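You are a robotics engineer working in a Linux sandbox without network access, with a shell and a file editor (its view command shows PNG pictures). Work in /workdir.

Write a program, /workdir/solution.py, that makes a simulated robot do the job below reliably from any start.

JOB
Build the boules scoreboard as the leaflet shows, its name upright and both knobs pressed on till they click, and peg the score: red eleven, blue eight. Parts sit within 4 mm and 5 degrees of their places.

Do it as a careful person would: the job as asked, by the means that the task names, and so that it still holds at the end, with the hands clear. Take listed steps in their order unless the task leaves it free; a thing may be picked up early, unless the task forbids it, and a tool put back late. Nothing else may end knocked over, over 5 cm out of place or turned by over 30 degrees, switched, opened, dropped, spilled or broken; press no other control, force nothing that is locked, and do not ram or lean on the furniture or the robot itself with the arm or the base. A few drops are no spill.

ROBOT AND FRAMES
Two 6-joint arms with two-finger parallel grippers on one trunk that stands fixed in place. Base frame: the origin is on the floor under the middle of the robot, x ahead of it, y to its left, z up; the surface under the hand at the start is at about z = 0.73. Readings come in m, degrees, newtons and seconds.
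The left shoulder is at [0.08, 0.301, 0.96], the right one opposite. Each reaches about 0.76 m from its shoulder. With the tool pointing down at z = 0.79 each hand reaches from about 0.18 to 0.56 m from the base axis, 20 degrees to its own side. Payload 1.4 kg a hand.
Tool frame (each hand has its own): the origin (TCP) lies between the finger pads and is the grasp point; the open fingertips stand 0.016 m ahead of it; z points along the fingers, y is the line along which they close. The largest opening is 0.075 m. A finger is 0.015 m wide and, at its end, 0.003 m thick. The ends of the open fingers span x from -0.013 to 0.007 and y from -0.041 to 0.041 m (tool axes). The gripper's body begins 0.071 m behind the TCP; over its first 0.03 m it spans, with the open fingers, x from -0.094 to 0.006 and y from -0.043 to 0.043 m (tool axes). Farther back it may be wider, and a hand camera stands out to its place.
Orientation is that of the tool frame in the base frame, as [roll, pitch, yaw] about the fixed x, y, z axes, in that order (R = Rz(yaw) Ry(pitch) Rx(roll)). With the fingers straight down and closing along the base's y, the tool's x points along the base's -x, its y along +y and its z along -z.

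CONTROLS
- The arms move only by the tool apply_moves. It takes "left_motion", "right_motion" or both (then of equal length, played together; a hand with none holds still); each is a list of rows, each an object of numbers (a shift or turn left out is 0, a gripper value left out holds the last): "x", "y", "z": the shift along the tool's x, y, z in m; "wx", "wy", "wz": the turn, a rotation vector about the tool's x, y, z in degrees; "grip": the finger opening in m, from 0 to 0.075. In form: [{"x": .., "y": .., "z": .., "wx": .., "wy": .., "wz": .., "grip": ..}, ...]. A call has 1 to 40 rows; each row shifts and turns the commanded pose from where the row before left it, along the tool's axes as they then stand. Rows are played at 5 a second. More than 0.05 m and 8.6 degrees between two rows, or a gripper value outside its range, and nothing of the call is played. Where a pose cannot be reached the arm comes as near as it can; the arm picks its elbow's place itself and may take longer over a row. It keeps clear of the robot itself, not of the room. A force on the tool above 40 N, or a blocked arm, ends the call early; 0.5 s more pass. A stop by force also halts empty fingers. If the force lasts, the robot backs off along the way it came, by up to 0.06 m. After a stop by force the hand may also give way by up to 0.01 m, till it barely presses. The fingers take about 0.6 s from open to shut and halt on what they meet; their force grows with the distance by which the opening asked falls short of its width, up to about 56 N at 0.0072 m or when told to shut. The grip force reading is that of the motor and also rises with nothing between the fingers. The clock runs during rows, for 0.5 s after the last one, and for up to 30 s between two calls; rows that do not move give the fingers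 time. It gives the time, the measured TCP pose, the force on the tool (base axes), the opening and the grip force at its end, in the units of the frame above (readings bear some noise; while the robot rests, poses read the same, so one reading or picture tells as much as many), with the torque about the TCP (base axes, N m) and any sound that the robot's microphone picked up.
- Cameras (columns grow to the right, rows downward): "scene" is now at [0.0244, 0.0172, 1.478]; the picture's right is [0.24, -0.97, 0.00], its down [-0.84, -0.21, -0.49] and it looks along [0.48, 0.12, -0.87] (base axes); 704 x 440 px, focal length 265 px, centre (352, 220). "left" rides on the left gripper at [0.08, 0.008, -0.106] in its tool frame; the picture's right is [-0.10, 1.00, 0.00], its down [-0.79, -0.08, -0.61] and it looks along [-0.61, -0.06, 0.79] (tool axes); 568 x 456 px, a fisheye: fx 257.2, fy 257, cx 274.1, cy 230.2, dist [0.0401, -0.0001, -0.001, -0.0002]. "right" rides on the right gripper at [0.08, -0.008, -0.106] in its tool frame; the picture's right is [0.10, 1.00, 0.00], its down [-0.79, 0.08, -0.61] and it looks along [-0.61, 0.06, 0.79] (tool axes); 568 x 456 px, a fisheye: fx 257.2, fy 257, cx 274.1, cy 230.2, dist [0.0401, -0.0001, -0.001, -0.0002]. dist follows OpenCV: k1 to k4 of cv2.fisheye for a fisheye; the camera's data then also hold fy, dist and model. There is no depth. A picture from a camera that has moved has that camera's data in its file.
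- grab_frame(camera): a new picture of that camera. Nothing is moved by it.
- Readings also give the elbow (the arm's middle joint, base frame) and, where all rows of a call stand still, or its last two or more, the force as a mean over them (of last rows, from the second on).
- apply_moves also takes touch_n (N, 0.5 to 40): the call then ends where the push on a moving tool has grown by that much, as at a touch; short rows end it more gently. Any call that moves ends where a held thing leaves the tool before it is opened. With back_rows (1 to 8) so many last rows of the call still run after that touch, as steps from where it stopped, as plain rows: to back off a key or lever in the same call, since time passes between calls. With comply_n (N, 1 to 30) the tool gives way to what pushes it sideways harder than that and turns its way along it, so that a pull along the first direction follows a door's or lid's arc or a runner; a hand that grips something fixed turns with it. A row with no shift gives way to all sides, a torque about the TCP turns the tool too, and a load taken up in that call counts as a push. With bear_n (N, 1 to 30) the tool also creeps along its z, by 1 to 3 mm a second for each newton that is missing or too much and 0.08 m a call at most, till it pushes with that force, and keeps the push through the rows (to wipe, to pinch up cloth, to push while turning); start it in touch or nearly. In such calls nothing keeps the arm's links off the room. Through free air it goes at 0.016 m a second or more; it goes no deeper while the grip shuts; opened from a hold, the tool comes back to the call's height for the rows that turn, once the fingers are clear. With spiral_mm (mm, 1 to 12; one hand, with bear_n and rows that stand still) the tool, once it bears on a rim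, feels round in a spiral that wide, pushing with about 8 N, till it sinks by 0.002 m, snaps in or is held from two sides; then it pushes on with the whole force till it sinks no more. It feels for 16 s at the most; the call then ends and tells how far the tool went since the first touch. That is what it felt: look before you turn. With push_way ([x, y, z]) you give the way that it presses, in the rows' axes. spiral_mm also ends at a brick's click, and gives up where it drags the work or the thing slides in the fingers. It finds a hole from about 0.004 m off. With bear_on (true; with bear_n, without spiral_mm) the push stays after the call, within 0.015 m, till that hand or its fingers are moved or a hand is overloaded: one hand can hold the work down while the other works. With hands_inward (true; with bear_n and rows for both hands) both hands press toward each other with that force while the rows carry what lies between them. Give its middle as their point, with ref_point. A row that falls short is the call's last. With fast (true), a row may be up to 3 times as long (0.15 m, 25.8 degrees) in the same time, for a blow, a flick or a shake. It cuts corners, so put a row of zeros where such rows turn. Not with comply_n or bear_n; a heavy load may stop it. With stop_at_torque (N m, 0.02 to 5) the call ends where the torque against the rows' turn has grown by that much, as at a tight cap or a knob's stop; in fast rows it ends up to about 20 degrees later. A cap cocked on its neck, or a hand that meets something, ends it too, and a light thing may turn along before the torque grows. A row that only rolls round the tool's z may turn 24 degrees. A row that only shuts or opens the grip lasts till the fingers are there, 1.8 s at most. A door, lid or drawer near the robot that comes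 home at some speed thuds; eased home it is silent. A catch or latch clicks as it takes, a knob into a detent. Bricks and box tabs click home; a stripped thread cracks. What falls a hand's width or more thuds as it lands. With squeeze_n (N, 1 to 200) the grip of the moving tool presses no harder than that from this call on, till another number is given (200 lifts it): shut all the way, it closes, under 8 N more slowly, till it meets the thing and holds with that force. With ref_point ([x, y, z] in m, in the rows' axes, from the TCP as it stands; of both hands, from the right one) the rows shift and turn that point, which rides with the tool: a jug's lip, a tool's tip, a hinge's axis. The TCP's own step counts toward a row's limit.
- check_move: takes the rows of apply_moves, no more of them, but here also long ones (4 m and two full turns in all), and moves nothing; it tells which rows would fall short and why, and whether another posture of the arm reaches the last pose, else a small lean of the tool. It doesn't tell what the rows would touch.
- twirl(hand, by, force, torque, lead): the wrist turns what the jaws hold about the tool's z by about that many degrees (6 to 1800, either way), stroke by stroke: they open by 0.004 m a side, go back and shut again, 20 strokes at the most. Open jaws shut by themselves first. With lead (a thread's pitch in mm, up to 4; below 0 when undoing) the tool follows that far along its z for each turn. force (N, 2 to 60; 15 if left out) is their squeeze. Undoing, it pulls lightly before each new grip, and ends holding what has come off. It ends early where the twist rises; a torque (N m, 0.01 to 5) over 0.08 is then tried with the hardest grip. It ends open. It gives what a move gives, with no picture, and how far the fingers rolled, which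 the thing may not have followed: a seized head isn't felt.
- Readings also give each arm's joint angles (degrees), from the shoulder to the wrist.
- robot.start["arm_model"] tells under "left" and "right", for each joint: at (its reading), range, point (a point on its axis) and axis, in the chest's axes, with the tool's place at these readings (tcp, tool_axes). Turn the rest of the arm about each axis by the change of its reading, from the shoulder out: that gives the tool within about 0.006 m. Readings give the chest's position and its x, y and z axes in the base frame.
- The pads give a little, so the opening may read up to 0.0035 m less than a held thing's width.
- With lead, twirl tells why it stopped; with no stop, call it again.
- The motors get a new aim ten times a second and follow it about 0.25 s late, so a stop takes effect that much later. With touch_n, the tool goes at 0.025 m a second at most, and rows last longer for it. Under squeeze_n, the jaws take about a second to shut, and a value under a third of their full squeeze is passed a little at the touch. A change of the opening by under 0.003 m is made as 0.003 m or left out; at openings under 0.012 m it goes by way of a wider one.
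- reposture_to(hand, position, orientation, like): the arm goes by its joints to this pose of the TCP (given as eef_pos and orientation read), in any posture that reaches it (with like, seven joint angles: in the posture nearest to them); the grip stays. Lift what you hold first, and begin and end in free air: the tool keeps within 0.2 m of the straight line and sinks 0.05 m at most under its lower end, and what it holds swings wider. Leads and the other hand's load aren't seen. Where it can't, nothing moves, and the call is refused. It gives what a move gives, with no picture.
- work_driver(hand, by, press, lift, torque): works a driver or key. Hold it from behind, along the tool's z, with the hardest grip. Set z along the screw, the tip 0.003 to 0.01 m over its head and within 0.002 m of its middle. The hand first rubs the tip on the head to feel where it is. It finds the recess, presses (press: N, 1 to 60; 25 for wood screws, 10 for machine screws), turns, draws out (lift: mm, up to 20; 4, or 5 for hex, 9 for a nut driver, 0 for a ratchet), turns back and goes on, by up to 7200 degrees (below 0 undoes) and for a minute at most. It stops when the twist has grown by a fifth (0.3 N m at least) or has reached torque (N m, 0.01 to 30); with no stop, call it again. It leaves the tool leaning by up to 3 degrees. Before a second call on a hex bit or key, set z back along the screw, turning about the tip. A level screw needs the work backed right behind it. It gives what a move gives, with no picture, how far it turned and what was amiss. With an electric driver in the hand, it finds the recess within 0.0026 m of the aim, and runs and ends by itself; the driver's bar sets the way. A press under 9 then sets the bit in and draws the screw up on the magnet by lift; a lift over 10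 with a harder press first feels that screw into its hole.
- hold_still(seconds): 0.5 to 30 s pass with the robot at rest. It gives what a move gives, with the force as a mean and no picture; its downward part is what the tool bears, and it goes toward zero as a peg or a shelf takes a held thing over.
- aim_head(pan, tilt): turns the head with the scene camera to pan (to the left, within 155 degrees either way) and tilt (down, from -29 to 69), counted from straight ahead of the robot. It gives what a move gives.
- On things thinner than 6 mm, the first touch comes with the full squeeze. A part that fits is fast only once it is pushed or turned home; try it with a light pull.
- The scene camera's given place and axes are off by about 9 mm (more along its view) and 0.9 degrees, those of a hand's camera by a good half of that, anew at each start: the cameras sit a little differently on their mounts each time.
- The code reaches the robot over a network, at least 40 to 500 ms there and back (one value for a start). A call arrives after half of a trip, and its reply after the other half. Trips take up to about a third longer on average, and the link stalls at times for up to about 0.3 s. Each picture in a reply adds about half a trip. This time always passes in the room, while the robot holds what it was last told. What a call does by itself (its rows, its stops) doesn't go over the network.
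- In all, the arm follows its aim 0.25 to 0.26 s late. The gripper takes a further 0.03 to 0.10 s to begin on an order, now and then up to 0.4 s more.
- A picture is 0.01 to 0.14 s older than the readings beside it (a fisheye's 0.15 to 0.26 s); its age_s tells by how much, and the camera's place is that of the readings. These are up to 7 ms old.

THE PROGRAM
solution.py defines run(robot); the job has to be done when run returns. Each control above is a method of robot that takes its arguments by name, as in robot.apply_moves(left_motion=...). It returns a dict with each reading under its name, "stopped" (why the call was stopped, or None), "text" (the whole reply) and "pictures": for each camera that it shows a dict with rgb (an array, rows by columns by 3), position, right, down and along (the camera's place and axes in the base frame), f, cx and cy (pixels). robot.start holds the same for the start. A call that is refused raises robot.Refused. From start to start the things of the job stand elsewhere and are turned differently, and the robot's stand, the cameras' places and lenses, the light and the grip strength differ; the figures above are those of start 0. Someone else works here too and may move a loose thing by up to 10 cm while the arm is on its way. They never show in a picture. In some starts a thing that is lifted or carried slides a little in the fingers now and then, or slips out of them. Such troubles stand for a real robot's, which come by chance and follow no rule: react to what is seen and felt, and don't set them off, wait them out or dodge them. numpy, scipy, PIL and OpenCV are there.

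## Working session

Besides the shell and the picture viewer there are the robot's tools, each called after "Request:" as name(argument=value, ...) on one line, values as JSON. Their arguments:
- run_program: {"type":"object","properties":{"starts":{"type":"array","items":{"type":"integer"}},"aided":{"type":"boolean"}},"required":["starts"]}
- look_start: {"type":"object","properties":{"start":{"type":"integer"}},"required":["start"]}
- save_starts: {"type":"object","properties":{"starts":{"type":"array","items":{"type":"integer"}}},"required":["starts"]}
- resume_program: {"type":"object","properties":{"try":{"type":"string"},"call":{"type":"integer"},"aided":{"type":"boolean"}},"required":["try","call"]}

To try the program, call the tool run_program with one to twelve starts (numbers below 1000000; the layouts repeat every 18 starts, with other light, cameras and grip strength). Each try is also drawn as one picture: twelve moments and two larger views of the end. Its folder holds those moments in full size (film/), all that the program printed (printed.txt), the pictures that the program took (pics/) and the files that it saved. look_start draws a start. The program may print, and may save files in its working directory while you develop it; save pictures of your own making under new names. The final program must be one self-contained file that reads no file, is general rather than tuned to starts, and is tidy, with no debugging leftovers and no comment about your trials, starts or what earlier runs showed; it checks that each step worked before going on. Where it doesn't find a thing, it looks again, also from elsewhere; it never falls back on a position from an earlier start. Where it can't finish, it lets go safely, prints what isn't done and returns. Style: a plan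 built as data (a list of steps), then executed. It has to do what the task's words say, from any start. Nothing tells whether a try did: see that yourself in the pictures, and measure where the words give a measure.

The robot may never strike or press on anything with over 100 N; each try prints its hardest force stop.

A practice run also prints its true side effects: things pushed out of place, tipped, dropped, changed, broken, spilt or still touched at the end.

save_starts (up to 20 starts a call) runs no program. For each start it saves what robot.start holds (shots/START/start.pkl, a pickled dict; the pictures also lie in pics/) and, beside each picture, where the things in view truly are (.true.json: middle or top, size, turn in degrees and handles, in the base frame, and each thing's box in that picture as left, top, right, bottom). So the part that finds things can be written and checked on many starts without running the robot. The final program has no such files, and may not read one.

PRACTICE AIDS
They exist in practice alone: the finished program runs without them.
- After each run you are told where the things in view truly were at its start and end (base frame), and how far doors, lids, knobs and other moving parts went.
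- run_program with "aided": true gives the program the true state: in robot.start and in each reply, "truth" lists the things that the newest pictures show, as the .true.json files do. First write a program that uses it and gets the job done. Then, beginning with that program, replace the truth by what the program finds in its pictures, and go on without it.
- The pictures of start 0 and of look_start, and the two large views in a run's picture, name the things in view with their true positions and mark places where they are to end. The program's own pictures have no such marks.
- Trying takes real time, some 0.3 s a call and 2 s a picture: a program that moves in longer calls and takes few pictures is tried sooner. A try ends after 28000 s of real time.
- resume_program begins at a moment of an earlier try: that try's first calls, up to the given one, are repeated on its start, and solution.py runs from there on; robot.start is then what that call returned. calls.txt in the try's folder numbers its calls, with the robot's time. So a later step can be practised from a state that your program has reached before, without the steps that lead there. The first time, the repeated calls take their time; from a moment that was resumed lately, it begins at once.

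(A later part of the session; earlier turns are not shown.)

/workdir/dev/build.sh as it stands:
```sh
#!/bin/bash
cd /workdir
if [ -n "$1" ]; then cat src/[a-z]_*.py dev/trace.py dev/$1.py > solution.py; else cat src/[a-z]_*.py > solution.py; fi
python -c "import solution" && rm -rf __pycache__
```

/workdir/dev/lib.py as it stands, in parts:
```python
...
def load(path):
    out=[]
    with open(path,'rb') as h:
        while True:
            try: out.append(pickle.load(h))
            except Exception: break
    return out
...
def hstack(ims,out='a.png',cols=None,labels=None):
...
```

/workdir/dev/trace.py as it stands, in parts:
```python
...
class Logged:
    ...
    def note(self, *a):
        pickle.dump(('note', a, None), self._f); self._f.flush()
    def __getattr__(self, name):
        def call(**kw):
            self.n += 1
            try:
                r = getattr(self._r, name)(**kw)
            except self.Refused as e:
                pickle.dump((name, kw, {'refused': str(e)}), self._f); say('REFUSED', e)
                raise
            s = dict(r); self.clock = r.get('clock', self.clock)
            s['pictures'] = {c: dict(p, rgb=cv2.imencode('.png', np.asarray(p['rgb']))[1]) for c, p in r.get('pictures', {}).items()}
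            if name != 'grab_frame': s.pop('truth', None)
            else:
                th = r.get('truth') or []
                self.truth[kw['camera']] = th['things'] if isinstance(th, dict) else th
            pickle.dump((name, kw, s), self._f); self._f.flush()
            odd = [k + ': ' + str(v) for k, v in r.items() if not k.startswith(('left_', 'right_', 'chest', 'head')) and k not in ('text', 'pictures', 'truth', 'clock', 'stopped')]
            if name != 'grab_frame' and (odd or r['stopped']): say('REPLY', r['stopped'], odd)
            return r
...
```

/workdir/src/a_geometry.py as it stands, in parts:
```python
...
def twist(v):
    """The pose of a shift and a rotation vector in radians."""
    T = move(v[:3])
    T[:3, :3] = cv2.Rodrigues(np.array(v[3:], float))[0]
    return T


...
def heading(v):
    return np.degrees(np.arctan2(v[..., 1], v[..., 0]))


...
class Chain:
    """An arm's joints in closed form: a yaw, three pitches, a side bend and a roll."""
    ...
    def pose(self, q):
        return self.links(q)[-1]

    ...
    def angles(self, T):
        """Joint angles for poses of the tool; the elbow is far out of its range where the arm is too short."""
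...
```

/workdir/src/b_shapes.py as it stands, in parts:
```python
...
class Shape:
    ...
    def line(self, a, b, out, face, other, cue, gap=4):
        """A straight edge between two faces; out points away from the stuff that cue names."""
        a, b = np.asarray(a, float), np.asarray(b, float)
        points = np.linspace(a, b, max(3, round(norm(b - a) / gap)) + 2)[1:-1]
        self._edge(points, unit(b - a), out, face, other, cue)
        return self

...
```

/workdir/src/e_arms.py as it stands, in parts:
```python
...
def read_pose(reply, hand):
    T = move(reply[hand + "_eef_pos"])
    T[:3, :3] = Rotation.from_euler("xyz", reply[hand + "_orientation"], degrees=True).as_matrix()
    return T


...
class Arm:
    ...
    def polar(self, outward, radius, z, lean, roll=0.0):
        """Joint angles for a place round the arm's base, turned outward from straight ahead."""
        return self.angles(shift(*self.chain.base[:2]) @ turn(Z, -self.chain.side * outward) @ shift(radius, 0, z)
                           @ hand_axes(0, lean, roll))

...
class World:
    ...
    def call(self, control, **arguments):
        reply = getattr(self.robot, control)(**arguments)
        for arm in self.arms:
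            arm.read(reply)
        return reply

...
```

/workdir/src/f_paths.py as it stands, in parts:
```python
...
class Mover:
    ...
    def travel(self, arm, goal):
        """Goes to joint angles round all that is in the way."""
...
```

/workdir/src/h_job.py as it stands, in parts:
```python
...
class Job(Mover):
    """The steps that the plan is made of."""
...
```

```bash
cd /workdir; ls runs | tail -2; cut -c1-220 runs/009_start6/trace.txt | head -150
```

```text
009_start12
009_start6
   0    0    0  survey
   1    3    2   REPLY None ["left joints allow a turn about the tool's z of: [130.0, -130.0]"]
   2   10    5   REPLY None ["left joints allow a turn about the tool's z of: [130.0, -130.0]"]
   3   14    7   REPLY None ["right joints allow a turn about the tool's z of: [130.0, -130.0]"]
   4   17    8   REPLY None ["right joints allow a turn about the tool's z of: [130.0, -130.0]"]
   6   18    9   look scene 
   6   18   10   search foot True [431.8  115.38]
   6   18   11   search red post True [339.23 372.19]
   6   18   11   search blue post True [382.2  280.57]
   6   18   12   search holder True [ 512.46 -201.95]
   6   18   13   search name bar True [ 359.2  -162.94]
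   6   18   14   search leaflet True [612.28  81.06]
   6   18   14   search first knob True [207.99 156.5 ]
   6   18   14   search second knob True [ 516.74 -352.34]
   6   18   15   search first peg True [ 214.69 -156.  ]
   6   18   15   search second peg True [ 252.41 -108.57]
   7   27   19   REPLY None ["left joints allow a turn about the tool's z of: [140.0, -100.0]"]
   8   33   21   REPLY None ["right joints allow a turn about the tool's z of: [140.0, -100.0]"]
  11   34   27    search second knob False 
  11   34   27   look left,right foot 69 rpos 73 bpos 50/50 hold 47 nbar 87 slat 57 leaf 86/73 jack 70 chal 77 skno 23
  12   43   30   REPLY None ["left joints allow a turn about the tool's z of: [100.0, -140.0]"]
  13   46   32   REPLY None ["right joints allow a turn about the tool's z of: [100.0, -140.0]"]
  16   47   38    search second knob False 
  16   47   38    search second peg False 
  16   47   38   look left,right foot 57/65 rpos 64/49 bpos 81/60 hold 71/46 nbar 71/86 slat 52/51 leaf 82/62 jack 57/66 chal 33/76 fkno 69 skno 29 speg 37
  16   47   91   site [0.42 0.05] -119.99999999999999
  16   47   91  clear_site
  16   47   91  bring foot
  16   47   91   take foot left grip [-61.  40.  27.] z[ 0.  0. -1.]
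  17   84  105    REPLY None ["right joints allow a turn about the tool's z of: [130.0, -130.0]"]
  18   86  106     REPLY None ["left joints allow a turn about the tool's z of: [100.0, -140.0]"]
  18   86  106    fingers 30.8 -> 31.0 force 0
  19   91  108    REPLY None ["left joints allow a turn about the tool's z of: [110.0, -120.0]"]
  21   92  110     search holder False 
  21   92  111     search second peg True [ 250.66 -110.27]
  21   92  111    look left foot 76 hold 32 nbar 70 leaf 78 jack 48 speg 54
  22   96  112      REPLY None ["left joints allow a turn about the tool's z of: [110.0, -120.0]"]
  23   97  112      REPLY None ["left joints allow a turn about the tool's z of: [110.0, -120.0]"]
  24   98  113      REPLY None ["left joints allow a turn about the tool's z of: [110.0, -120.0]"]
  24   98  113    settle 3 miss [-0.55  0.12  0.18] deg 0.27
  26  100  116     search holder False 
  26  100  116    look left foot 75 hold 38 nbar 73 leaf 76 jack 47 speg 45
  27  102  117      REPLY None ["left joints allow a turn about the tool's z of: [110.0, -120.0]"]
  28  104  118      REPLY None ["left joints allow a turn about the tool's z of: [110.0, -120.0]"]
  29  105  118      REPLY None ["left joints allow a turn about the tool's z of: [110.0, -120.0]"]
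  30  107  119      REPLY None ["left joints allow a turn about the tool's z of: [110.0, -120.0]"]
  31  108  119      REPLY None ["left joints allow a turn about the tool's z of: [110.0, -120.0]"]
  32  109  120      REPLY None ["left joints allow a turn about the tool's z of: [110.0, -120.0]"]
  32  109  120    settle 6 miss [ 0.61 -0.09 -1.26] deg 0.05
  33  111  121     REPLY None ["left joints allow a turn about the tool's z of: [110.0, -120.0]"]
  34  112  122      REPLY None ["left joints allow a turn about the tool's z of: [110.0, -120.0]"]
  35  114  122      REPLY None ["left joints allow a turn about the tool's z of: [110.0, -120.0]"]
  36  115  123      REPLY None ["left joints allow a turn about the tool's z of: [110.0, -120.0]"]
  37  116  124      REPLY None ["left joints allow a turn about the tool's z of: [110.0, -120.0]"]
  38  118  124      REPLY None ["left joints allow a turn about the tool's z of: [110.0, -120.0]"]
  39  119  125      REPLY None ["left joints allow a turn about the tool's z of: [110.0, -120.0]"]
  39  119  125    settle 6 miss [ 1.34 -0.57  1.05] deg 0.18
  40  120  126     REPLY None ["left joints allow a turn about the tool's z of: [110.0, -120.0]"]
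  40  120  126    fingers 0.0 -> 23.6 force 57
  41  122  128     REPLY None ["left joints allow a turn about the tool's z of: [110.0, -120.0]"]
  43  124  131     search holder False 
  43  124  131    look left foot 74 hold 37 nbar 72 leaf 79 jack 50 
  43  124  131   put left 
  44  135  140    REPLY None ["left joints allow a turn about the tool's z of: [180.0, -60.0]"]
  45  143  147    REPLY None ["left joints allow a turn about the tool's z of: [210.0, -30.0]"]
  47  145  150    look left foot 83 rpos 46 bpos 68 leaf 82 
  48  148  152      REPLY None ["left joints allow a turn about the tool's z of: [210.0, -30.0]"]
  49  149  154      REPLY None ["left joints allow a turn about the tool's z of: [210.0, -30.0]"]
  50  151  155      REPLY None ["left joints allow a turn about the tool's z of: [210.0, -30.0]"]
  50  151  155    settle 3 miss [-0.24  0.06 -0.14] deg 0.22
  51  152  157     REPLY None ["left joints allow a turn about the tool's z of: [210.0, -30.0]"]
  51  152  157    glide miss [ 0.72 -0.34  2.62] deg 0.51 lead [-0.07  0.07 -0.64  1.51 -2.63  0.2 ]
  51  152  157    release left  
  52  154  158      REPLY None ["left joints allow a turn about the tool's z of: [210.0, -30.0]"]
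  52  154  158     fingers 30.6 -> 30.6 force 0
  53  156  159      REPLY None ["left joints allow a turn about the tool's z of: [210.0, -30.0]"]
  55  158  162     search holder False 
  55  158  162    look left foot 78 rpos 52 bpos 78 hold 32 leaf 82
  55  158  162  bring red post
  55  158  162   take red post left grip [ 3. -7. 78.] z[ 0.    0.91 -0.42]
  56  161  163     REPLY None ["left joints allow a turn about the tool's z of: [210.0, -30.0]"]
  56  161  163    fingers 62.0 -> 61.6 force 0
  57  166  166    REPLY None ["left joints allow a turn about the tool's z of: [100.0, -140.0]"]
  59  168  171     search blue post True [287.71 246.57]
  59  168  171    look left foot 51 rpos 77 bpos 71 leaf 65 fkno 58
  60  173  173      REPLY None ["left joints allow a turn about the tool's z of: [100.0, -140.0]"]
  61  174  174      REPLY None ["left joints allow a turn about the tool's z of: [100.0, -140.0]"]
  62  176  174      REPLY None ["left joints allow a turn about the tool's z of: [100.0, -140.0]"]
  63  177  175      REPLY None ["left joints allow a turn about the tool's z of: [100.0, -140.0]"]
  64  178  175      REPLY None ["left joints allow a turn about the tool's z of: [100.0, -140.0]"]
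  64  178  175    settle 5 miss [-0.61  0.09  0.06] deg 0.05
  66  180  177    look left foot 46 rpos 81 bpos 74 leaf 65 fkno 40
  67  182  178      REPLY None ["left joints allow a turn about the tool's z of: [100.0, -140.0]"]
  68  183  179      REPLY None ["left joints allow a turn about the tool's z of: [100.0, -140.0]"]
  69  184  179      REPLY None ["left joints allow a turn about the tool's z of: [100.0, -140.0]"]
  69  184  179    settle 3 miss [ 0.2  -0.15  0.1 ] deg 0.15
  70  186  180     REPLY None ["left joints allow a turn about the tool's z of: [100.0, -140.0]"]
  70  186  180    settle 0 miss [-0.06  0.02  0.69] deg 0.36
  71  188  181     REPLY None ["left joints allow a turn about the tool's z of: [100.0, -140.0]"]
  71  188  181    fingers 0.0 -> 45.4 force 45
  72  190  183     REPLY None ["left joints allow a turn about the tool's z of: [100.0, -140.0]"]
  74  192  186    look left foot 43 rpos 84 bpos 74 leaf 66 fkno 48 
  74  192  186   insert left red post  0.0
  75  202  195    REPLY None ["left joints allow a turn about the tool's z of: [120.0, -120.0]"]
  76  204  198    REPLY None ["left joints allow a turn about the tool's z of: [120.0, -120.0]"]
  76  204  198    observe right   
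  77  213  207     REPLY None ["right joints allow a turn about the tool's z of: [160.0, -80.0]"]
  78  218  211     REPLY None ["right joints allow a turn about the tool's z of: [190.0, -50.0]"]
  81  219  216    look left,right foot 82/72 rpos 61/69 bpos 49 hold 59 nbar 65 slat 73 leaf 69/52 jack 50 chal 34 fkno 70 red post off [-1.12 -8.89 28.84] rot [-2.36 -0.3   0.22]
  82  223  219      REPLY None ["left joints allow a turn about the tool's z of: [110.0, -120.0]"]
  83  224  220      REPLY None ["left joints allow a turn about the tool's z of: [120.0, -120.0]"]
  84  225  221      REPLY None ["left joints allow a turn about the tool's z of: [120.0, -120.0]"]
  85  227  222      REPLY None ["left joints allow a turn about the tool's z of: [120.0, -120.0]"]
  86  228  223      REPLY None ["left joints allow a turn about the tool's z of: [110.0, -120.0]"]
  87  229  224      REPLY None ["left joints allow a turn about the tool's z of: [120.0, -120.0]"]
  87  229  224    settle 6 miss [-2.46  1.04 -2.81] deg 0.65
  90  230  228    look left,right foot 81/75 rpos 61/69 bpos 49 hold 57 nbar 71 slat 67 leaf 67/53 jack 62 chal 33 fkno 66 red post off [ 0.66 -0.68 24.42] rot [-0.39  0.09 -0.15]
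  91  234  230      REPLY None ["left joints allow a turn about the tool's z of: [120.0, -120.0]"]
  92  235  231      REPLY None ["left joints allow a turn about the tool's z of: [120.0, -120.0]"]
  93  236  232      REPLY None ["left joints allow a turn about the tool's z of: [120.0, -120.0]"]
  94  237  233      REPLY None ["left joints allow a turn about the tool's z of: [120.0, -120.0]"]
  95  238  234      REPLY None ["left joints allow a turn about the tool's z of: [120.0, -120.0]"]
  96  240  235      REPLY None ["left joints allow a turn about the tool's z of: [120.0, -120.0]"]
  96  240  235    settle 6 miss [-1.11  0.31 -0.66] deg 0.23
  99  241  240    look left,right foot 83/76 rpos 54/69 bpos 50 hold 60 nbar 72 slat 70 leaf 66/54 jack 34 chal 36 fkno 64 red post off [ 0.39 -0.76 20.75] rot [-0.15  0.05  0.07]
 100  244  242      REPLY None ["left joints allow a turn about the tool's z of: [120.0, -120.0]"]
 101  246  243      REPLY None ["left joints allow a turn about the tool's z of: [120.0, -120.0]"]
 102  247  244      REPLY None ["left joints allow a turn about the tool's z of: [120.0, -120.0]"]
 103  248  245      REPLY None ["left joints allow a turn about the tool's z of: [120.0, -120.0]"]
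 104  249  246      REPLY None ["left joints allow a turn about the tool's z of: [120.0, -120.0]"]
 105  250  247      REPLY None ["left joints allow a turn about the tool's z of: [120.0, -120.0]"]
 105  250  247    settle 6 miss [-1.81 -0.45 -0.49] deg 0.38
 105  250  247    enter left red post   0.0
 106  252  249      REPLY None ["left joints allow a turn about the tool's z of: [120.0, -120.0]"]
 106  252  249     glide miss [ 0.09 -0.78  3.12] deg 0.48 lead [-0.29  0.96 -0.34 -1.49 -0.13 -0.07]
 109  254  254     look left,right foot 84/74 rpos 54/74 bpos 51 hold 58 nbar 68 slat 68 leaf 68/55 jack 49 chal 37 fkno 69 red post off [ 0.73  1.18 17.57] rot [ 0.41  0.07 -0.15]
 110  259  258      REPLY None ["left joints allow a turn about the tool's z of: [120.0, -120.0]"]
 110  259  258     glide miss [ 8.04 -5.49 17.9 ] deg 4.08 lead [-0.37  1.36 -0.14  1.63 -0.02 -0.05]
 113  261  263     look left,right foot 73/73 rpos 70/79 bpos 55 hold 60 nbar 72 slat 63 leaf 64/53 jack 45 chal 53 fkno 68 red post off [ 0.77  2.66 17.72] rot [-5.03  0.26 -0.23]
 113  261  263    release left foot 
 114  264  266      REPLY None ["left joints allow a turn about the tool's z of: [120.0, -120.0]"]
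 114  264  266     fingers 61.6 -> 61.6 force 0
 115  267  267      REPLY None ["left joints allow a turn about the tool's z of: [110.0, -120.0]"]
 118  269  271    look left,right foot 74/75 rpos 66/79 bpos 53 hold 57 nbar 62 slat 76 leaf 65/52 jack 42 chal 42 fkno 68
 118  269  271  bring blue post
 118  269  271   take blue post left grip [-3. -7. 79.] z[ 0.    0.87 -0.5 ]
 119  280  277    REPLY None ["right joints allow a turn about the tool's z of: [150.0, -100.0]"]
 120  284  279    REPLY None ["right joints allow a turn about the tool's z of: [130.0, -130.0]"]
 121  285  279     REPLY None ["left joints allow a turn about the tool's z of: [110.0, -120.0]"]
 121  285  279    fingers 62.0 -> 61.6 force 0
```

```bash
cd /workdir; sed -i "s/if not k.startswith(('left_', 'right_', 'chest', 'head'))/if 'joints allow' not in k and not k.startswith(('left_', 'right_', 'chest', 'head'))/" dev/trace.py; cat > dev/tr <<'E'
#!/bin/bash
# tr run from to
awk -v a=${2:-0} -v b=${3:-99999} '($1+0>=a && $1+0<=b)' /workdir/runs/$1/trace.txt | grep -v 'joints allow' | sed -E 's/^ *([0-9]+) +[0-9]+ +[0-9]+ /\1/; s/\[ +/[/g; s/([0-9.]) +/\1 /g; s/ +\]/]/g' | cut -c1-${W:-230}
E
chmod +x dev/tr; dev/tr 009_start6 121 | sed -E 's/(look [a-z,]+) .* ([a-z]+ ?[a-z]* off)/\1 \2/'; echo; dev/tr 009_start12 50 | sed -E 's/(look [a-z,]+) .* ([a-z]+ ?[a-z]* off)/\1 \2/'
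```

```text
121 fingers 62.0 -> 61.6 force 0
124 search name bar False 
124 look left foot 64 rpos 76 bpos 80 hold 60 nbar 37 fkno 53
129 settle 5 miss [-0.16 0.98 -0.01] deg 0.30
131 look left foot 51 rpos 78 bpos 79 fkno 54
133 settle 2 miss [-0.32 0.86 0.17] deg 0.15
140 settle 6 miss [0.83 -0.17 0.63] deg 0.20
141 fingers 0.0 -> 45.4 force 44
144 look left foot 48 rpos 64 bpos 83 fkno 55 
144 insert left blue post  0.0
146 observe right   
151 look left,right post off [1.95 -8.51 27.91] rot [-2.84 0.64 -1.25]
157 settle 6 miss [0.69 0.23 0.72] deg 0.24
160 look left,right post off [-0.3 0.51 26.81] rot [0.12 0.21 -0.13]
166 settle 6 miss [0.91 -1.01 1.11] deg 0.22
169 look left,right post off [0.54 0.95 21.63] rot [0.09 0.04 -0.07]
175 settle 6 miss [-0.25 -0.22 -0.04] deg 0.09
175 enter left blue post   0.0
176 glide miss [-0.05 -0.36 0.88] deg 0.29 lead [-0.35 0.47 0.2 -1.61 -0.25 0.19]
179 look left,right post off [0.44 0.1 15.1] rot [-0.28 0.1 -0.13]
180 glide miss [0.15 -0.05 2.4] deg 0.25 lead [-0.49 0.79 0.07 -1.6 -0.16 0.13]
183 look left,right post off [0.11 0.06 0.45] rot [-0.17 0.03 0.15]
183 release left foot 
184 fingers 61.4 -> 61.6 force 0
188 look left,right foot 82/35 rpos 72/75 bpos 69/77 hold 66/54 nbar 68/79 slat 76/78 leaf 63/50 chal 29 speg 41
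188 bring slate
188 take slate right grip [2. 0. 155.] z[-0.77 0. -0.64]
191 fingers 22.0 -> 22.0 force 0
194 look right foot 64 rpos 61 bpos 75 hold 81 nbar 61 slat 68 leaf 41! fkno 62
198 settle 4 miss [-0.26 0.87 -0.12] deg 0.24
200 search leaflet True [607.08 81.21]
200 look right foot 60 rpos 70 bpos 81 hold 82 nbar 57 slat 70 leaf 50 fkno 66
202 settle 2 miss [-0.25 0.6 -0.63] deg 0.24
209 settle 6 miss [-2.13 -1.17 -1.66] deg 0.55
210 fingers 0.0 -> 5.9 force 34
213 look right slate off [128.3 152.77 -9.89] rot [1.22 -1.86 13.21]
213 insert right slate  0.02
214 observe left   
219 search holder False 
219 search second peg False 
219 look left,right slate off [9.52 -2.58 180.34] rot [-0.14 -0.83 0.03]
225 settle 6 miss [-0.7 -0.27 -4.4] deg 0.33
228 search holder False 
228 search first peg False 
228 search second peg False 
228 look left,right slate off [1.43 0.93 168.03] rot [0.02 -0.48 -0.1]
234 settle 6 miss [0.43 0.65 1.08] deg 0.19
237 search holder False 
237 search second peg False 
237 look left,right slate off [-0.61 0.57 168.74] rot [0.13 0.13 0.07]
243 settle 6 miss [-0.46 -0.85 0.09] deg 0.21
243 enter right slate   0.02
244 glide miss [-0.02 -0.36 -1.71] deg 0.44 lead [0.06 -1.39 -0.18 -2.28 -0.66 -0.07]
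247 search holder False 
247 search second peg False 
247 look left,right slate off [1.6 -0.09 159.17] rot [-0.04 -0.48 0.03]
249 glide miss [10.38 23.73 41.28] deg 8.27 lead [-0.87 1.22 1.63 2.99 1.22 -1.29]
252 search foot False 
252 search holder False 
252 search second knob False 
252 search second peg False 
252 look left,right slate off [-47.51 0.13 62.1] rot [1.29 8.22 1.46]
252 release right red post 
253 fingers 21.9 -> 21.9 force 0
257 search foot False 
257 search holder False 
257 search second peg False 
257 look left,right foot 16 rpos 5/12 bpos 11/12 hold 16 nbar 64 slat 11/29 leaf 69 chal 40 skno 43 fpeg 49 speg 16
257 bring name bar
257 take name bar right grip [-17. 0. 15.] z[0.5 0. -0.87]
260 fingers 40.0 -> 39.7 force 0
263 search foot True [413.75 36.7]
263 look right foot 66 rpos 38 bpos 78 hold 76 nbar 72 slat 24 leaf 68 fkno 63 fpeg 59
264 settle 1 miss [0.68 -0.67 -0.25] deg 0.40
266 look right foot 74 rpos 40 bpos 77 hold 82 nbar 77 slat 21 leaf 69 fkno 66 fpeg 48
269 settle 3 miss [-0.3 0.42 0.04] deg 0.26
276 settle 6 miss [2.51 -0.12 2.] deg 1.19
277 fingers 0.0 -> 23.6 force 44
280 search second peg True [248.1 -110.51]
280 look right foot 53 rpos 45 bpos 80 hold 55 nbar 83 slat 37 leaf 63 fkno 43 fpeg 47 speg 68 
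280 ! bring Trouble('no grip leads there')
280 Traceback (most recent call last):

51 settle 6 miss [2.84 -1.29 4.6] deg 0.51
52 glide miss [-1.27 1.21 2.19] deg 0.35 lead [0.15 -0.2 -0.13 1.48 2.47 -0.42]
52 release left  
53 fingers 74.6 -> 75.0 force 0
56 look left foot 84 hold 89 nbar 91 leaf 67 fpeg 56 speg 55
56 bring red post
56 take red post left grip [3. -8. 77.] z[0. 0.97 -0.26]
57 fingers 62.0 -> 61.9 force 0
60 look left foot 61 rpos 88 bpos 89 leaf 74
62 settle 2 miss [0.19 0.42 0.65] deg 0.15
64 look left foot 65 rpos 88 bpos 94 leaf 72
65 settle 1 miss [-0.16 -0.49 -0.2] deg 0.31
66 settle 0 miss [0.19 -0.14 0.6] deg 0.16
67 fingers 0.0 -> 45.4 force 55
70 look left foot 65 rpos 82 bpos 90 leaf 72 
70 insert left red post  0.0
72 observe right   
77 look left,right post off [-5.24 -1.47 34.14] rot [-0.87 1.19 -0.42]
83 settle 6 miss [0.61 -0.86 0.44] deg 0.27
86 look left,right post off [0.48 0.7 26.65] rot [0.16 -0.18 0.16]
92 settle 6 miss [-0.63 -0.66 -0.27] deg 0.29
95 look left,right post off [0.82 -0.31 21.37] rot [-0.06 0.1 -0.17]
101 settle 6 miss [1.56 0.1 0.62] deg 0.53
101 enter left red post   0.0
102 glide miss [0.29 2.07 3.4] deg 0.81 lead [-0.37 0.39 0.12 -0.99 -0.8 -0.14]
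105 look left,right post off [-1.71 1.38 17.79] rot [0.33 0.27 0.62]
106 glide miss [3.46 4.31 17.15] deg 3.60 lead [-0.35 1.4 -0.1 1.67 -2.47 1.44]
109 look left,right post off [-0.55 1.2 16.73] rot [-2.27 -1.18 1.72]
109 release left foot 
110 fingers 61.4 -> 61.6 force 0
114 look left,right foot 75/81 rpos 55/56 bpos 74/62 nbar 73 leaf 63/44
114 bring blue post
114 take blue post left grip [-3. -8. 63.] z[0. 0.94 -0.34]
117 fingers 62.0 -> 61.6 force 0
121 look left foot 78 rpos 77 bpos 90 nbar 53
127 settle 6 miss [-0.15 0.81 0.25] deg 0.55
129 look left foot 74 rpos 82 bpos 90 nbar 56
132 settle 3 miss [0. 0.33 -0.13] deg 0.09
135 settle 2 miss [0.53 -0.13 0.59] deg 0.19
136 fingers 0.0 -> 45.4 force 55
139 look left foot 76 rpos 66 bpos 81 nbar 54 
139 insert left blue post  0.0
141 observe right   
144 look left,right post off [-5.46 -2.92 34.95] rot [-1.14 1.37 -0.19]
150 settle 6 miss [2.16 -1.28 2.66] deg 0.50
153 look left,right post off [3.45 1.28 29.34] rot [0.52 -0.32 -0.2]
159 settle 6 miss [-0.52 0.37 -0.73] deg 0.19
162 look left,right post off [-0.72 0.06 20.49] rot [-0.12 0.14 0.19]
168 settle 6 miss [-0.89 -0.37 -0.62] deg 0.13
168 enter left blue post   0.0
169 glide miss [0.24 -0.54 2.93] deg 0.25 lead [-0.33 0.44 -0.47 -1.19 -0.17 -0.21]
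172 look left,right post off [0.74 0.24 17.09] rot [0.16 0.01 -0.18]
173 glide miss [2.3 2.28 17.57] deg 2.30 lead [-0.75 1.99 0.01 -0.95 -2.19 0.78]
176 look left,right post off [0.52 2.09 16.99] rot [-0.55 -0.27 0.53]
176 release left foot 
177 fingers 61.4 -> 61.6 force 0
181 look left,right foot 69 rpos 70 bpos 60 leaf 64
181 bring slate
181 take slate left grip [10. 0. 148.] z[0.77 0. -0.64]
182 fingers 22.0 -> 22.4 force 0
185 look left hold 87 slat 93 jack 50 chal 48 fkno 70 speg 52
189 settle 4 miss [-0.59 -0.58 -0.35] deg 0.26
191 look left hold 89 slat 92 jack 54 chal 53 fkno 74 speg 60
197 settle 6 miss [0.96 -0.72 1.62] deg 0.09
200 settle 2 miss [-0.67 0.43 -0.04] deg 0.28
201 fingers 0.0 -> 5.9 force 33
204 look left hold 57 slat 83 jack 9 chal 77 fkno 68 
204 insert left slate  0.02
206 observe right   
211 look left,right slate off [-3.82 0.34 180.96] rot [-0.01 1.03 0.24]
217 settle 6 miss [0.12 1.54 0.42] deg 0.43
220 look left,right slate off [-1.67 1.32 173.48] rot [0.23 0.24 0.34]
226 settle 6 miss [-0.33 -0.08 -0.84] deg 0.11
229 look left,right slate off [0.11 -0.37 170.38] rot [0.13 2.49 0.51]
235 settle 6 miss [2.55 0.42 0.07] deg 0.35
235 enter left slate   0.02
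236 glide miss [-1.7 -0.48 -1.06] deg 0.31 lead [-0.09 -0.45 -1.51 -0.5 -0.96 -0.54]
239 look left,right slate off [-1. -0.39 160.19] rot [-0.01 0.07 -0.65]
241 ! glide Trouble('stopped in row 23 (left hand): the arm was blocked; the commanded pose is now the measured one')
241 ! enter Trouble('stopped in row 23 (left hand): the arm was blocked; the commanded pose is now the measured one')
241 ! insert Trouble('stopped in row 23 (left hand): the arm was blocked; the commanded pose is now the measured one')
241 ! bring Trouble('stopped in row 23 (left hand): the arm was blocked; the commanded pose is now the measured one')
241 Traceback (most recent call last):
```

View /workdir/runs/009_start6/film.png

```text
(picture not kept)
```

```bash
cd /workdir/dev; cat >> w.py <<'E'
def calls(run):
    """(n, name, kw, reply) and the last note before"""
    L=load(f'/workdir/runs/{run}/log.pkl'); out=[None]; notes={}
    for n,a,r in L[1:]:
        if n=='note': notes[len(out)-1]=a
        else: out.append((n,a,r))
    return L[0][2],out,notes
def joint_log(run,hand):
    st,C,_=calls(run); ch=Chain(st,hand); cmd=read_pose(st,hand); out={}
    for k,c in enumerate(C):
        if c is None or c[0] not in('apply_moves','hold_still') or 'refused' in c[2]: continue
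        rows=c[1].get(hand+'_motion',[]); path=[]
        for row in rows:
            v=[row.get(n,0) for n in ('x','y','z','wx','wy','wz')]; cmd=cmd@twist(np.r_[v[:3],np.radians(v[3:])]); path.append(ch.angles(cmd))
        if c[2]['stopped'] and rows: cmd=read_pose(c[2],hand)
        out[k]=dict(order=ch.angles(cmd),q=ch.angles(read_pose(c[2],hand)),rows=len(rows),path=path,t=c[2]['clock'],F=np.r_[c[2][hand+'_force'],c[2][hand+'_moment']],ja=c[2][hand+'_joint angles'])
    return ch,out
def pic(c):
    cam=c[1]['camera']; p=dict(c[2]['pictures'][cam]); p['rgb']=cv2.imdecode(p['rgb'],1); return p
E
python - <<'E'
from w import *
np.set_printoptions(precision=2,formatter={'float':lambda x:'%5.2f'%x})
ch,J=joint_log('009_start6','left'); last=None
for k,j in J.items():
    if last and (74<k<107 or 21<k<40): print(k,j['rows'],'dO',j['order']-last['order'],'dq',j['q']-last['q'],'lead',j['order']-j['q'])
    last=j
E
```

```text
22 4 dO [-0.63  0.64  2.88 -2.70 -0.75 -0.86] dq [-0.26  0.75  2.08 -2.28 -0.45 -0.16] lead [-0.18  0.51  0.73 -0.56 -0.41 -0.41]
23 1 dO [ 0.52 -0.68  0.11 -0.06 -0.29  0.80] dq [ 0.26 -0.18  0.95 -0.65 -0.29  0.26] lead [ 0.07  0.01 -0.11  0.02 -0.41  0.13]
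24 2 dO [-0.43  0.55 -1.07  0.76  0.00 -0.75] dq [-0.15  0.24 -1.19  1.06  0.01 -0.25] lead [-0.21  0.32  0.02 -0.28 -0.42 -0.38]
25 0 dO [ 0.00  0.00  0.00  0.00  0.00  0.00] dq [-0.04 -0.02 -0.02 -0.06 -0.01 -0.04] lead [-0.18  0.35  0.04 -0.22 -0.41 -0.34]
27 3 dO [-0.23  0.68  1.21 -2.02 -0.03  0.51] dq [-0.18  0.62  0.04 -1.06 -0.04  0.12] lead [-0.23  0.41  1.21 -1.19 -0.40  0.04]
28 2 dO [-0.13  0.09  0.96 -0.77  0.00 -0.50] dq [-0.10 -0.01  2.54 -2.03  0.05  0.00] lead [-0.26  0.52 -0.37  0.07 -0.45 -0.45]
29 2 dO [-0.03  0.11 -1.81  1.43  0.00 -0.08] dq [ 0.09  0.54 -3.21  2.08 -0.06 -0.21] lead [-0.38  0.08  1.03 -0.57 -0.39 -0.33]
30 2 dO [-0.03 -0.66  1.85 -0.96  0.53  0.50] dq [-0.11 -0.01  2.25 -0.85  0.14  0.19] lead [-0.30 -0.56  0.64 -0.69  0.00 -0.02]
31 2 dO [-0.00 -0.42 -0.84  0.00  0.00 -0.39] dq [-0.04 -0.07 -0.48 -0.14 -0.07 -0.14] lead [-0.26 -0.91  0.28 -0.55  0.07 -0.27]
32 2 dO [ 0.33 -0.35 -0.13  0.20  0.00  0.31] dq [ 0.19 -0.07 -0.39  0.15  0.07 -0.01] lead [-0.12 -1.20  0.54 -0.51 -0.00  0.06]
33 4 dO [ 0.03  2.48  1.67 -2.90  0.00  0.06] dq [ 0.03  0.09  2.58 -3.57 -0.09  0.04] lead [-0.13  1.18 -0.36  0.16  0.08  0.08]
34 2 dO [ 0.03  1.17 -1.36  1.01 -0.04  0.04] dq [-0.02  1.22 -0.68  0.76  0.13 -0.02] lead [-0.08  1.14 -1.04  0.41 -0.08  0.14]
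35 2 dO [ 0.03 -1.80 -0.45  0.10  0.00  0.06] dq [-0.04 -0.11 -1.23  0.33  0.00  0.17] lead [-0.02 -0.56 -0.26  0.18 -0.08  0.04]
36 2 dO [ 0.03  1.76  1.01 -0.40  0.00 -0.39] dq [-0.03  0.23  1.17 -0.50 -0.01 -0.03] lead [ 0.04  0.97 -0.42  0.28 -0.07 -0.32]
37 2 dO [ 0.03 -1.70 -0.62  0.41  0.00 -0.07] dq [ 0.07  0.14 -0.44  0.60  0.03 -0.23] lead [ 0.01 -0.87 -0.60  0.10 -0.10 -0.15]
38 2 dO [ 0.03 -0.31  0.27 -0.50  0.00  0.34] dq [ 0.03 -0.15 -0.40 -0.15 -0.07  0.13] lead [ 0.01 -1.03  0.07 -0.26 -0.03  0.06]
39 1 dO [ 0.03 -0.16  0.44 -0.20  0.12  0.03] dq [ 0.07 -0.07 -0.02 -0.02  0.09 -0.03] lead [-0.04 -1.12  0.53 -0.44 -0.00  0.12]
75 40 dO [30.62 -33.87 33.40 -78.54 -12.63 16.19] dq [30.49 -34.93 32.72 -76.04 -11.87 16.34] lead [-0.08  0.26  0.07 -1.50 -0.43 -0.38]
76 5 dO [ 4.24  3.32 11.45 -24.01 -0.10 -2.12] dq [ 4.17  3.36 11.61 -24.18 -0.31 -2.24] lead [-0.00  0.21 -0.09 -1.32 -0.21 -0.26]
77 0 dO [ 0.00  0.00  0.00  0.00  0.00  0.00] dq [ 0.13  0.02  0.11 -0.03  0.22  0.05] lead [-0.13  0.20 -0.20 -1.29 -0.43 -0.31]
78 0 dO [ 0.00  0.00  0.00  0.00  0.00  0.00] dq [-0.01  0.02  0.04 -0.06 -0.10 -0.05] lead [-0.12  0.17 -0.23 -1.23 -0.33 -0.26]
79 0 dO [ 0.00  0.00  0.00  0.00  0.00  0.00] dq [ 0.00  0.02  0.01 -0.03  0.00  0.00] lead [-0.12  0.15 -0.24 -1.20 -0.33 -0.26]
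82 3 dO [ 0.42  2.48  0.81 -5.60  0.88 -0.04] dq [ 0.29  1.85  0.80 -4.96  0.50 -0.16] lead [ 0.00  0.78 -0.23 -1.85  0.05 -0.15]
83 1 dO [-0.00  0.56 -0.55 -0.53 -0.85  0.30] dq [ 0.00  0.55  0.05 -0.50 -0.30  0.04] lead [ 0.00  0.78 -0.83 -1.88 -0.50  0.12]
84 1 dO [-0.00  0.00 -0.19 -0.03 -0.09  0.06] dq [ 0.05  0.02 -0.03 -0.39 -0.16 -0.00] lead [-0.05  0.76 -0.98 -1.53 -0.43  0.17]
85 1 dO [-0.14  0.00 -0.16  1.40  0.55  0.06] dq [-0.04  0.29 -0.23  0.43  0.23  0.17] lead [-0.14  0.47 -0.91 -0.56 -0.11  0.06]
86 1 dO [-0.03 -1.80  0.72 -1.03 -0.49 -0.34] dq [-0.02 -0.44  0.14 -0.39 -0.28 -0.22] lead [-0.15 -0.89 -0.32 -1.20 -0.33 -0.06]
87 1 dO [-0.00  1.73 -0.66  0.95  0.32  0.26] dq [ 0.05  0.23 -0.07  0.84  0.14  0.09] lead [-0.20  0.62 -0.91 -1.10 -0.14  0.11]
88 0 dO [ 0.00  0.00  0.00  0.00  0.00  0.00] dq [-0.02  0.13 -0.13 -0.20 -0.02  0.00] lead [-0.19  0.48 -0.78 -0.90 -0.12  0.11]
91 2 dO [-0.08  1.12  0.82 -2.11  0.00  0.10] dq [-0.15  0.86 -0.03 -0.63 -0.14 -0.03] lead [-0.12  0.73  0.07 -2.38  0.02  0.24]
92 2 dO [-0.08  0.12  0.40 -1.12 -0.04  0.13] dq [-0.05  0.66  0.59 -2.15 -0.06  0.02] lead [-0.15  0.19 -0.12 -1.35  0.04  0.35]
93 1 dO [-0.07 -1.71 -0.99  1.43  0.18  0.10] dq [-0.04 -0.76 -0.49  1.64  0.35  0.09] lead [-0.18 -0.76 -0.62 -1.56 -0.13  0.36]
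94 1 dO [-0.06  1.11  0.83 -0.76 -0.37  0.00] dq [ 0.10 -0.00  0.44 -1.04  0.09  0.03] lead [-0.34  0.35 -0.23 -1.28 -0.59  0.33]
95 1 dO [-0.08  0.14 -0.52  0.60 -0.27 -0.40] dq [-0.07  0.14 -0.01 -0.02 -0.34 -0.15] lead [-0.34  0.35 -0.73 -0.67 -0.52  0.08]
96 1 dO [-0.06  0.03 -0.11  0.44  0.46  0.40] dq [ 0.03 -0.04 -0.06  0.69  0.19  0.19] lead [-0.43  0.42 -0.78 -0.91 -0.26  0.30]
97 0 dO [ 0.00  0.00  0.00  0.00  0.00  0.00] dq [ 0.01 -0.00 -0.04  0.04  0.01  0.00] lead [-0.44  0.42 -0.75 -0.95 -0.26  0.30]
100 1 dO [-0.11  0.09 -0.07 -0.55 -0.44 -0.25] dq [-0.16  0.05  0.04 -0.29 -0.26 -0.02] lead [-0.39  0.46 -0.87 -1.21 -0.45  0.06]
101 1 dO [-0.05  0.06 -0.08  0.00  0.27  0.00] dq [-0.13 -0.03 -0.03  0.06 -0.03 -0.01] lead [-0.31  0.55 -0.91 -1.27 -0.16  0.08]
102 1 dO [ 0.39  0.08 -0.05  0.03  0.10 -0.00] dq [ 0.26  0.09  0.06 -0.16  0.25  0.02] lead [-0.19  0.54 -1.02 -1.08 -0.31  0.05]
103 1 dO [ 0.04  0.00 -0.11  0.11 -0.30 -0.02] dq [ 0.10  0.02 -0.09  0.08 -0.26 -0.16] lead [-0.25  0.52 -1.04 -1.05 -0.35  0.19]
104 1 dO [-0.15  0.00 -0.03  0.05  0.25  0.28] dq [ 0.03  0.15 -0.09 -0.08  0.44  0.42] lead [-0.44  0.37 -0.98 -0.91 -0.55  0.04]
105 1 dO [-0.06 -1.27  0.81  0.12 -0.49 -0.45] dq [-0.20 -0.36  0.09  0.59 -0.55 -0.22] lead [-0.30 -0.55 -0.26 -1.38 -0.48 -0.19]
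106 8 dO [-0.03  2.88  0.21 -2.48  0.35 -0.07] dq [-0.04  1.38  0.30 -2.37 -0.00 -0.19] lead [-0.29  0.96 -0.34 -1.49 -0.13 -0.07]
```

```bash
cd /workdir; cat > dev/x2.py <<'E'

def experiment(robot):
    job = Job(robot); w = job.world; A = w.arms
    for arm in A:
        job.travel(arm, arm.polar(-arm.chain.side * heading(arm.tool.pose[:3, 3] - arm.chain.base), 0.25, 1.0, 15))
        job.travel(arm, arm.polar(15, 0.36, 0.97, 55))
    base = {a: a.order.copy() for a in A}
    S = np.array([1, 1, -1, -1, 1, 1.0])
    def go(offsets, tag):
        w.call('apply_moves', **{a.hand + '_motion': a.rows([base[a] + S * o for o in offsets]) for a in A}); robot.note(tag)
    def hold(t, tag): w.call('hold_still', seconds=t); robot.note(tag)
    go(np.linspace(0, -1.5, 10), 'x'); hold(2, 'x')
    for o in list(np.arange(-1.4, 0.55, 0.1)) + list(np.arange(0.4, -1.55, -0.1)):
        go([o], 'A'); hold(1, 'Ah')
    cur = -1.5
    for n in (2, 4, 8, 16):
        for t in (1.5, -1.5, 0, 1.5, 0, -1.5):
            go(cur + (t - cur) * (1 - np.cos(np.linspace(0, np.pi, n + 1)[1:])) / 2, 'B%d' % n); cur = t; hold(0.5, 'Bh'); hold(2, 'Bh')
    for hold_rows in (1, 2):
        for t in (0, 0.2, 0.4, 0.2, 0, -0.2):
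            go([t + a * (-1) ** k for k, a in enumerate(np.linspace(0.9, 0.0, 13)) for _ in range(hold_rows)], 'C%d' % hold_rows); hold(1, 'Ch')
E
dev/build.sh x2
```

```text
(no output)
```

Request:
run_program(starts=[6,12], aided=true)

```text
start 6: the program ran to its end; ended at 388 s after 182 calls; force stops 0; side effects: none; picture: runs/010_start6/film.png
truly, at the start (base frame, m): scoreboard foot middle [0.419, 0.119, 0.745], turned 139.0 degrees; red score post middle [0.336, 0.374, 0.739], turned -98.0 degrees; score peg middle [0.25, -0.105, 0.737], turned -76.0 degrees; blue score post middle [0.379, 0.285, 0.739], turned -90.0 degrees; score peg middle [0.211, -0.156, 0.737], turned -127.0 degrees; slate middle [0.516, -0.145, 0.816], turned -107.0 degrees; chalk stick middle [0.49, -0.228, 0.766], turned -107.0 degrees; jack ball middle [0.474, -0.279, 0.767], turned -107.0 degrees; name bar middle [0.347, -0.158, 0.742], turned -65.0 degrees; ball knob middle [0.509, -0.352, 0.747], turned -132.0 degrees; ball knob middle [0.198, 0.162, 0.747], turned 0.0 degrees; scoreboard leaflet middle [0.672, 0.183, 0.863], turned -91.0 degrees; slate holder middle [0.5, -0.197, 0.743], turned -107.0 degrees
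truly, at the end (base frame, m): scoreboard foot middle [0.419, 0.119, 0.745], turned 139.0 degrees; red score post middle [0.336, 0.374, 0.739], turned -98.0 degrees; score peg middle [0.25, -0.105, 0.737], turned -76.0 degrees; blue score post middle [0.379, 0.285, 0.739], turned -90.0 degrees; score peg middle [0.211, -0.156, 0.737], turned -127.0 degrees; slate middle [0.516, -0.145, 0.816], turned -107.0 degrees; chalk stick middle [0.49, -0.228, 0.766], turned -107.0 degrees; jack ball middle [0.474, -0.279, 0.767], turned -107.0 degrees; name bar middle [0.347, -0.158, 0.742], turned -65.0 degrees; ball knob middle [0.509, -0.352, 0.747], turned -132.0 degrees; ball knob middle [0.198, 0.162, 0.747], turned 0.0 degrees; slate holder middle [0.5, -0.197, 0.743], turned -107.0 degrees; scoreboard leaflet middle [0.672, 0.183, 0.863], turned -91.0 degrees

start 12: the program ran to its end; ended at 363 s after 182 calls; force stops 0; side effects: none; picture: runs/010_start12/film.png
truly, at the start (base frame, m): scoreboard foot middle [0.426, 0.209, 0.745], turned -70.0 degrees; red score post middle [0.367, 0.489, 0.739], turned -79.0 degrees; score peg middle [0.268, 0.044, 0.737], turned -104.0 degrees; blue score post middle [0.4, 0.384, 0.739], turned -91.0 degrees; score peg middle [0.336, -0.093, 0.737], turned -64.0 degrees; slate middle [0.52, -0.077, 0.816], turned -83.0 degrees; chalk stick middle [0.53, -0.163, 0.766], turned -83.0 degrees; jack ball middle [0.537, -0.217, 0.767], turned -83.0 degrees; name bar middle [0.264, 0.173, 0.742], turned 89.0 degrees; ball knob middle [0.393, -0.029, 0.747], turned 151.0 degrees; ball knob middle [0.399, -0.126, 0.747], turned 101.0 degrees; slate holder middle [0.526, -0.131, 0.743], turned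 -83.0 degrees
truly, at the end (base frame, m): scoreboard foot middle [0.426, 0.209, 0.745], turned -70.0 degrees; red score post middle [0.367, 0.489, 0.739], turned -79.0 degrees; score peg middle [0.268, 0.044, 0.737], turned -104.0 degrees; blue score post middle [0.4, 0.384, 0.739], turned -91.0 degrees; score peg middle [0.336, -0.093, 0.737], turned -64.0 degrees; slate middle [0.52, -0.077, 0.816], turned -83.0 degrees; chalk stick middle [0.53, -0.163, 0.766], turned -83.0 degrees; jack ball middle [0.537, -0.217, 0.767], turned -83.0 degrees; name bar middle [0.264, 0.173, 0.742], turned 89.0 degrees; ball knob middle [0.393, -0.029, 0.747], turned 151.0 degrees; ball knob middle [0.399, -0.126, 0.747], turned 101.0 degrees; scoreboard leaflet middle [0.685, 0.287, 0.863], turned -78.0 degrees; slate holder middle [0.526, -0.131, 0.743], turned -83.0 degrees
```

```bash
cd /workdir/dev; python -c "import matplotlib; print(matplotlib.__version__)"; cat > an2.py <<'E'
from w import *
def plot(panels,cols,out='a.png',W=400,H=260):
    ims=[]
    for title,series in panels:
        im=Image.new('RGB',(W,H),'white'); d=ImageDraw.Draw(im)
        P=np.vstack([np.c_[x,y] for x,y,_ in series]); lo,hi=P.min(0),P.max(0)+1e-6
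        f=lambda x,y:(30+(x-lo[0])/(hi[0]-lo[0])*(W-40),H-15-(y-lo[1])/(hi[1]-lo[1])*(H-30))
        for t in np.linspace(lo[1],hi[1],5): d.line([f(lo[0],t),f(hi[0],t)],fill=(225,225,225)); d.text((0,f(0,t)[1]-5),'%.2f'%t,fill='black')
        for x,y,c in series:
            pts=[f(a,b) for a,b in zip(x,y)]; d.line(pts,fill=c)
            for u,v in pts: d.ellipse([u-1,v-1,u+1,v+1],fill=c)
        d.text((40,0),title+' x %.1f..%.1f'%(lo[0],hi[0]),fill='black'); ims.append(im)
    hstack(ims,out,cols)
if __name__=='__main__':
    P=[]
    for run,h in (('010_start6','left'),('010_start12','left'),('010_start12','right')):
        ch,J=joint_log(run,h); notes=calls(run)[2]; S=np.array([1,1,-1,-1,1,1.])
        get=lambda tag:(np.array([J[k]['order'] for k in J if k in notes and notes[k][0]==tag])*S,np.array([J[k]['q'] for k in J if k in notes and notes[k][0]==tag])*S)
        o,q=get('A'); o2,q2=get('Ah')
        for j in range(6): P.append((f'{run} {h} j{j}',[(o[:,j]-o[0,j],q[:,j]-o[0,j],'red'),(o2[:,j]-o[0,j],q2[:,j]-o[0,j],'blue')]))
    plot(P,6,W=300,H=280)
E
python an2.py
```

```text
Traceback (most recent call last):
  File "<string>", line 1, in <module>
    import matplotlib; print(matplotlib.__version__)
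    ^^^^^^^^^^^^^^^^^
ModuleNotFoundError: No module named 'matplotlib'
```

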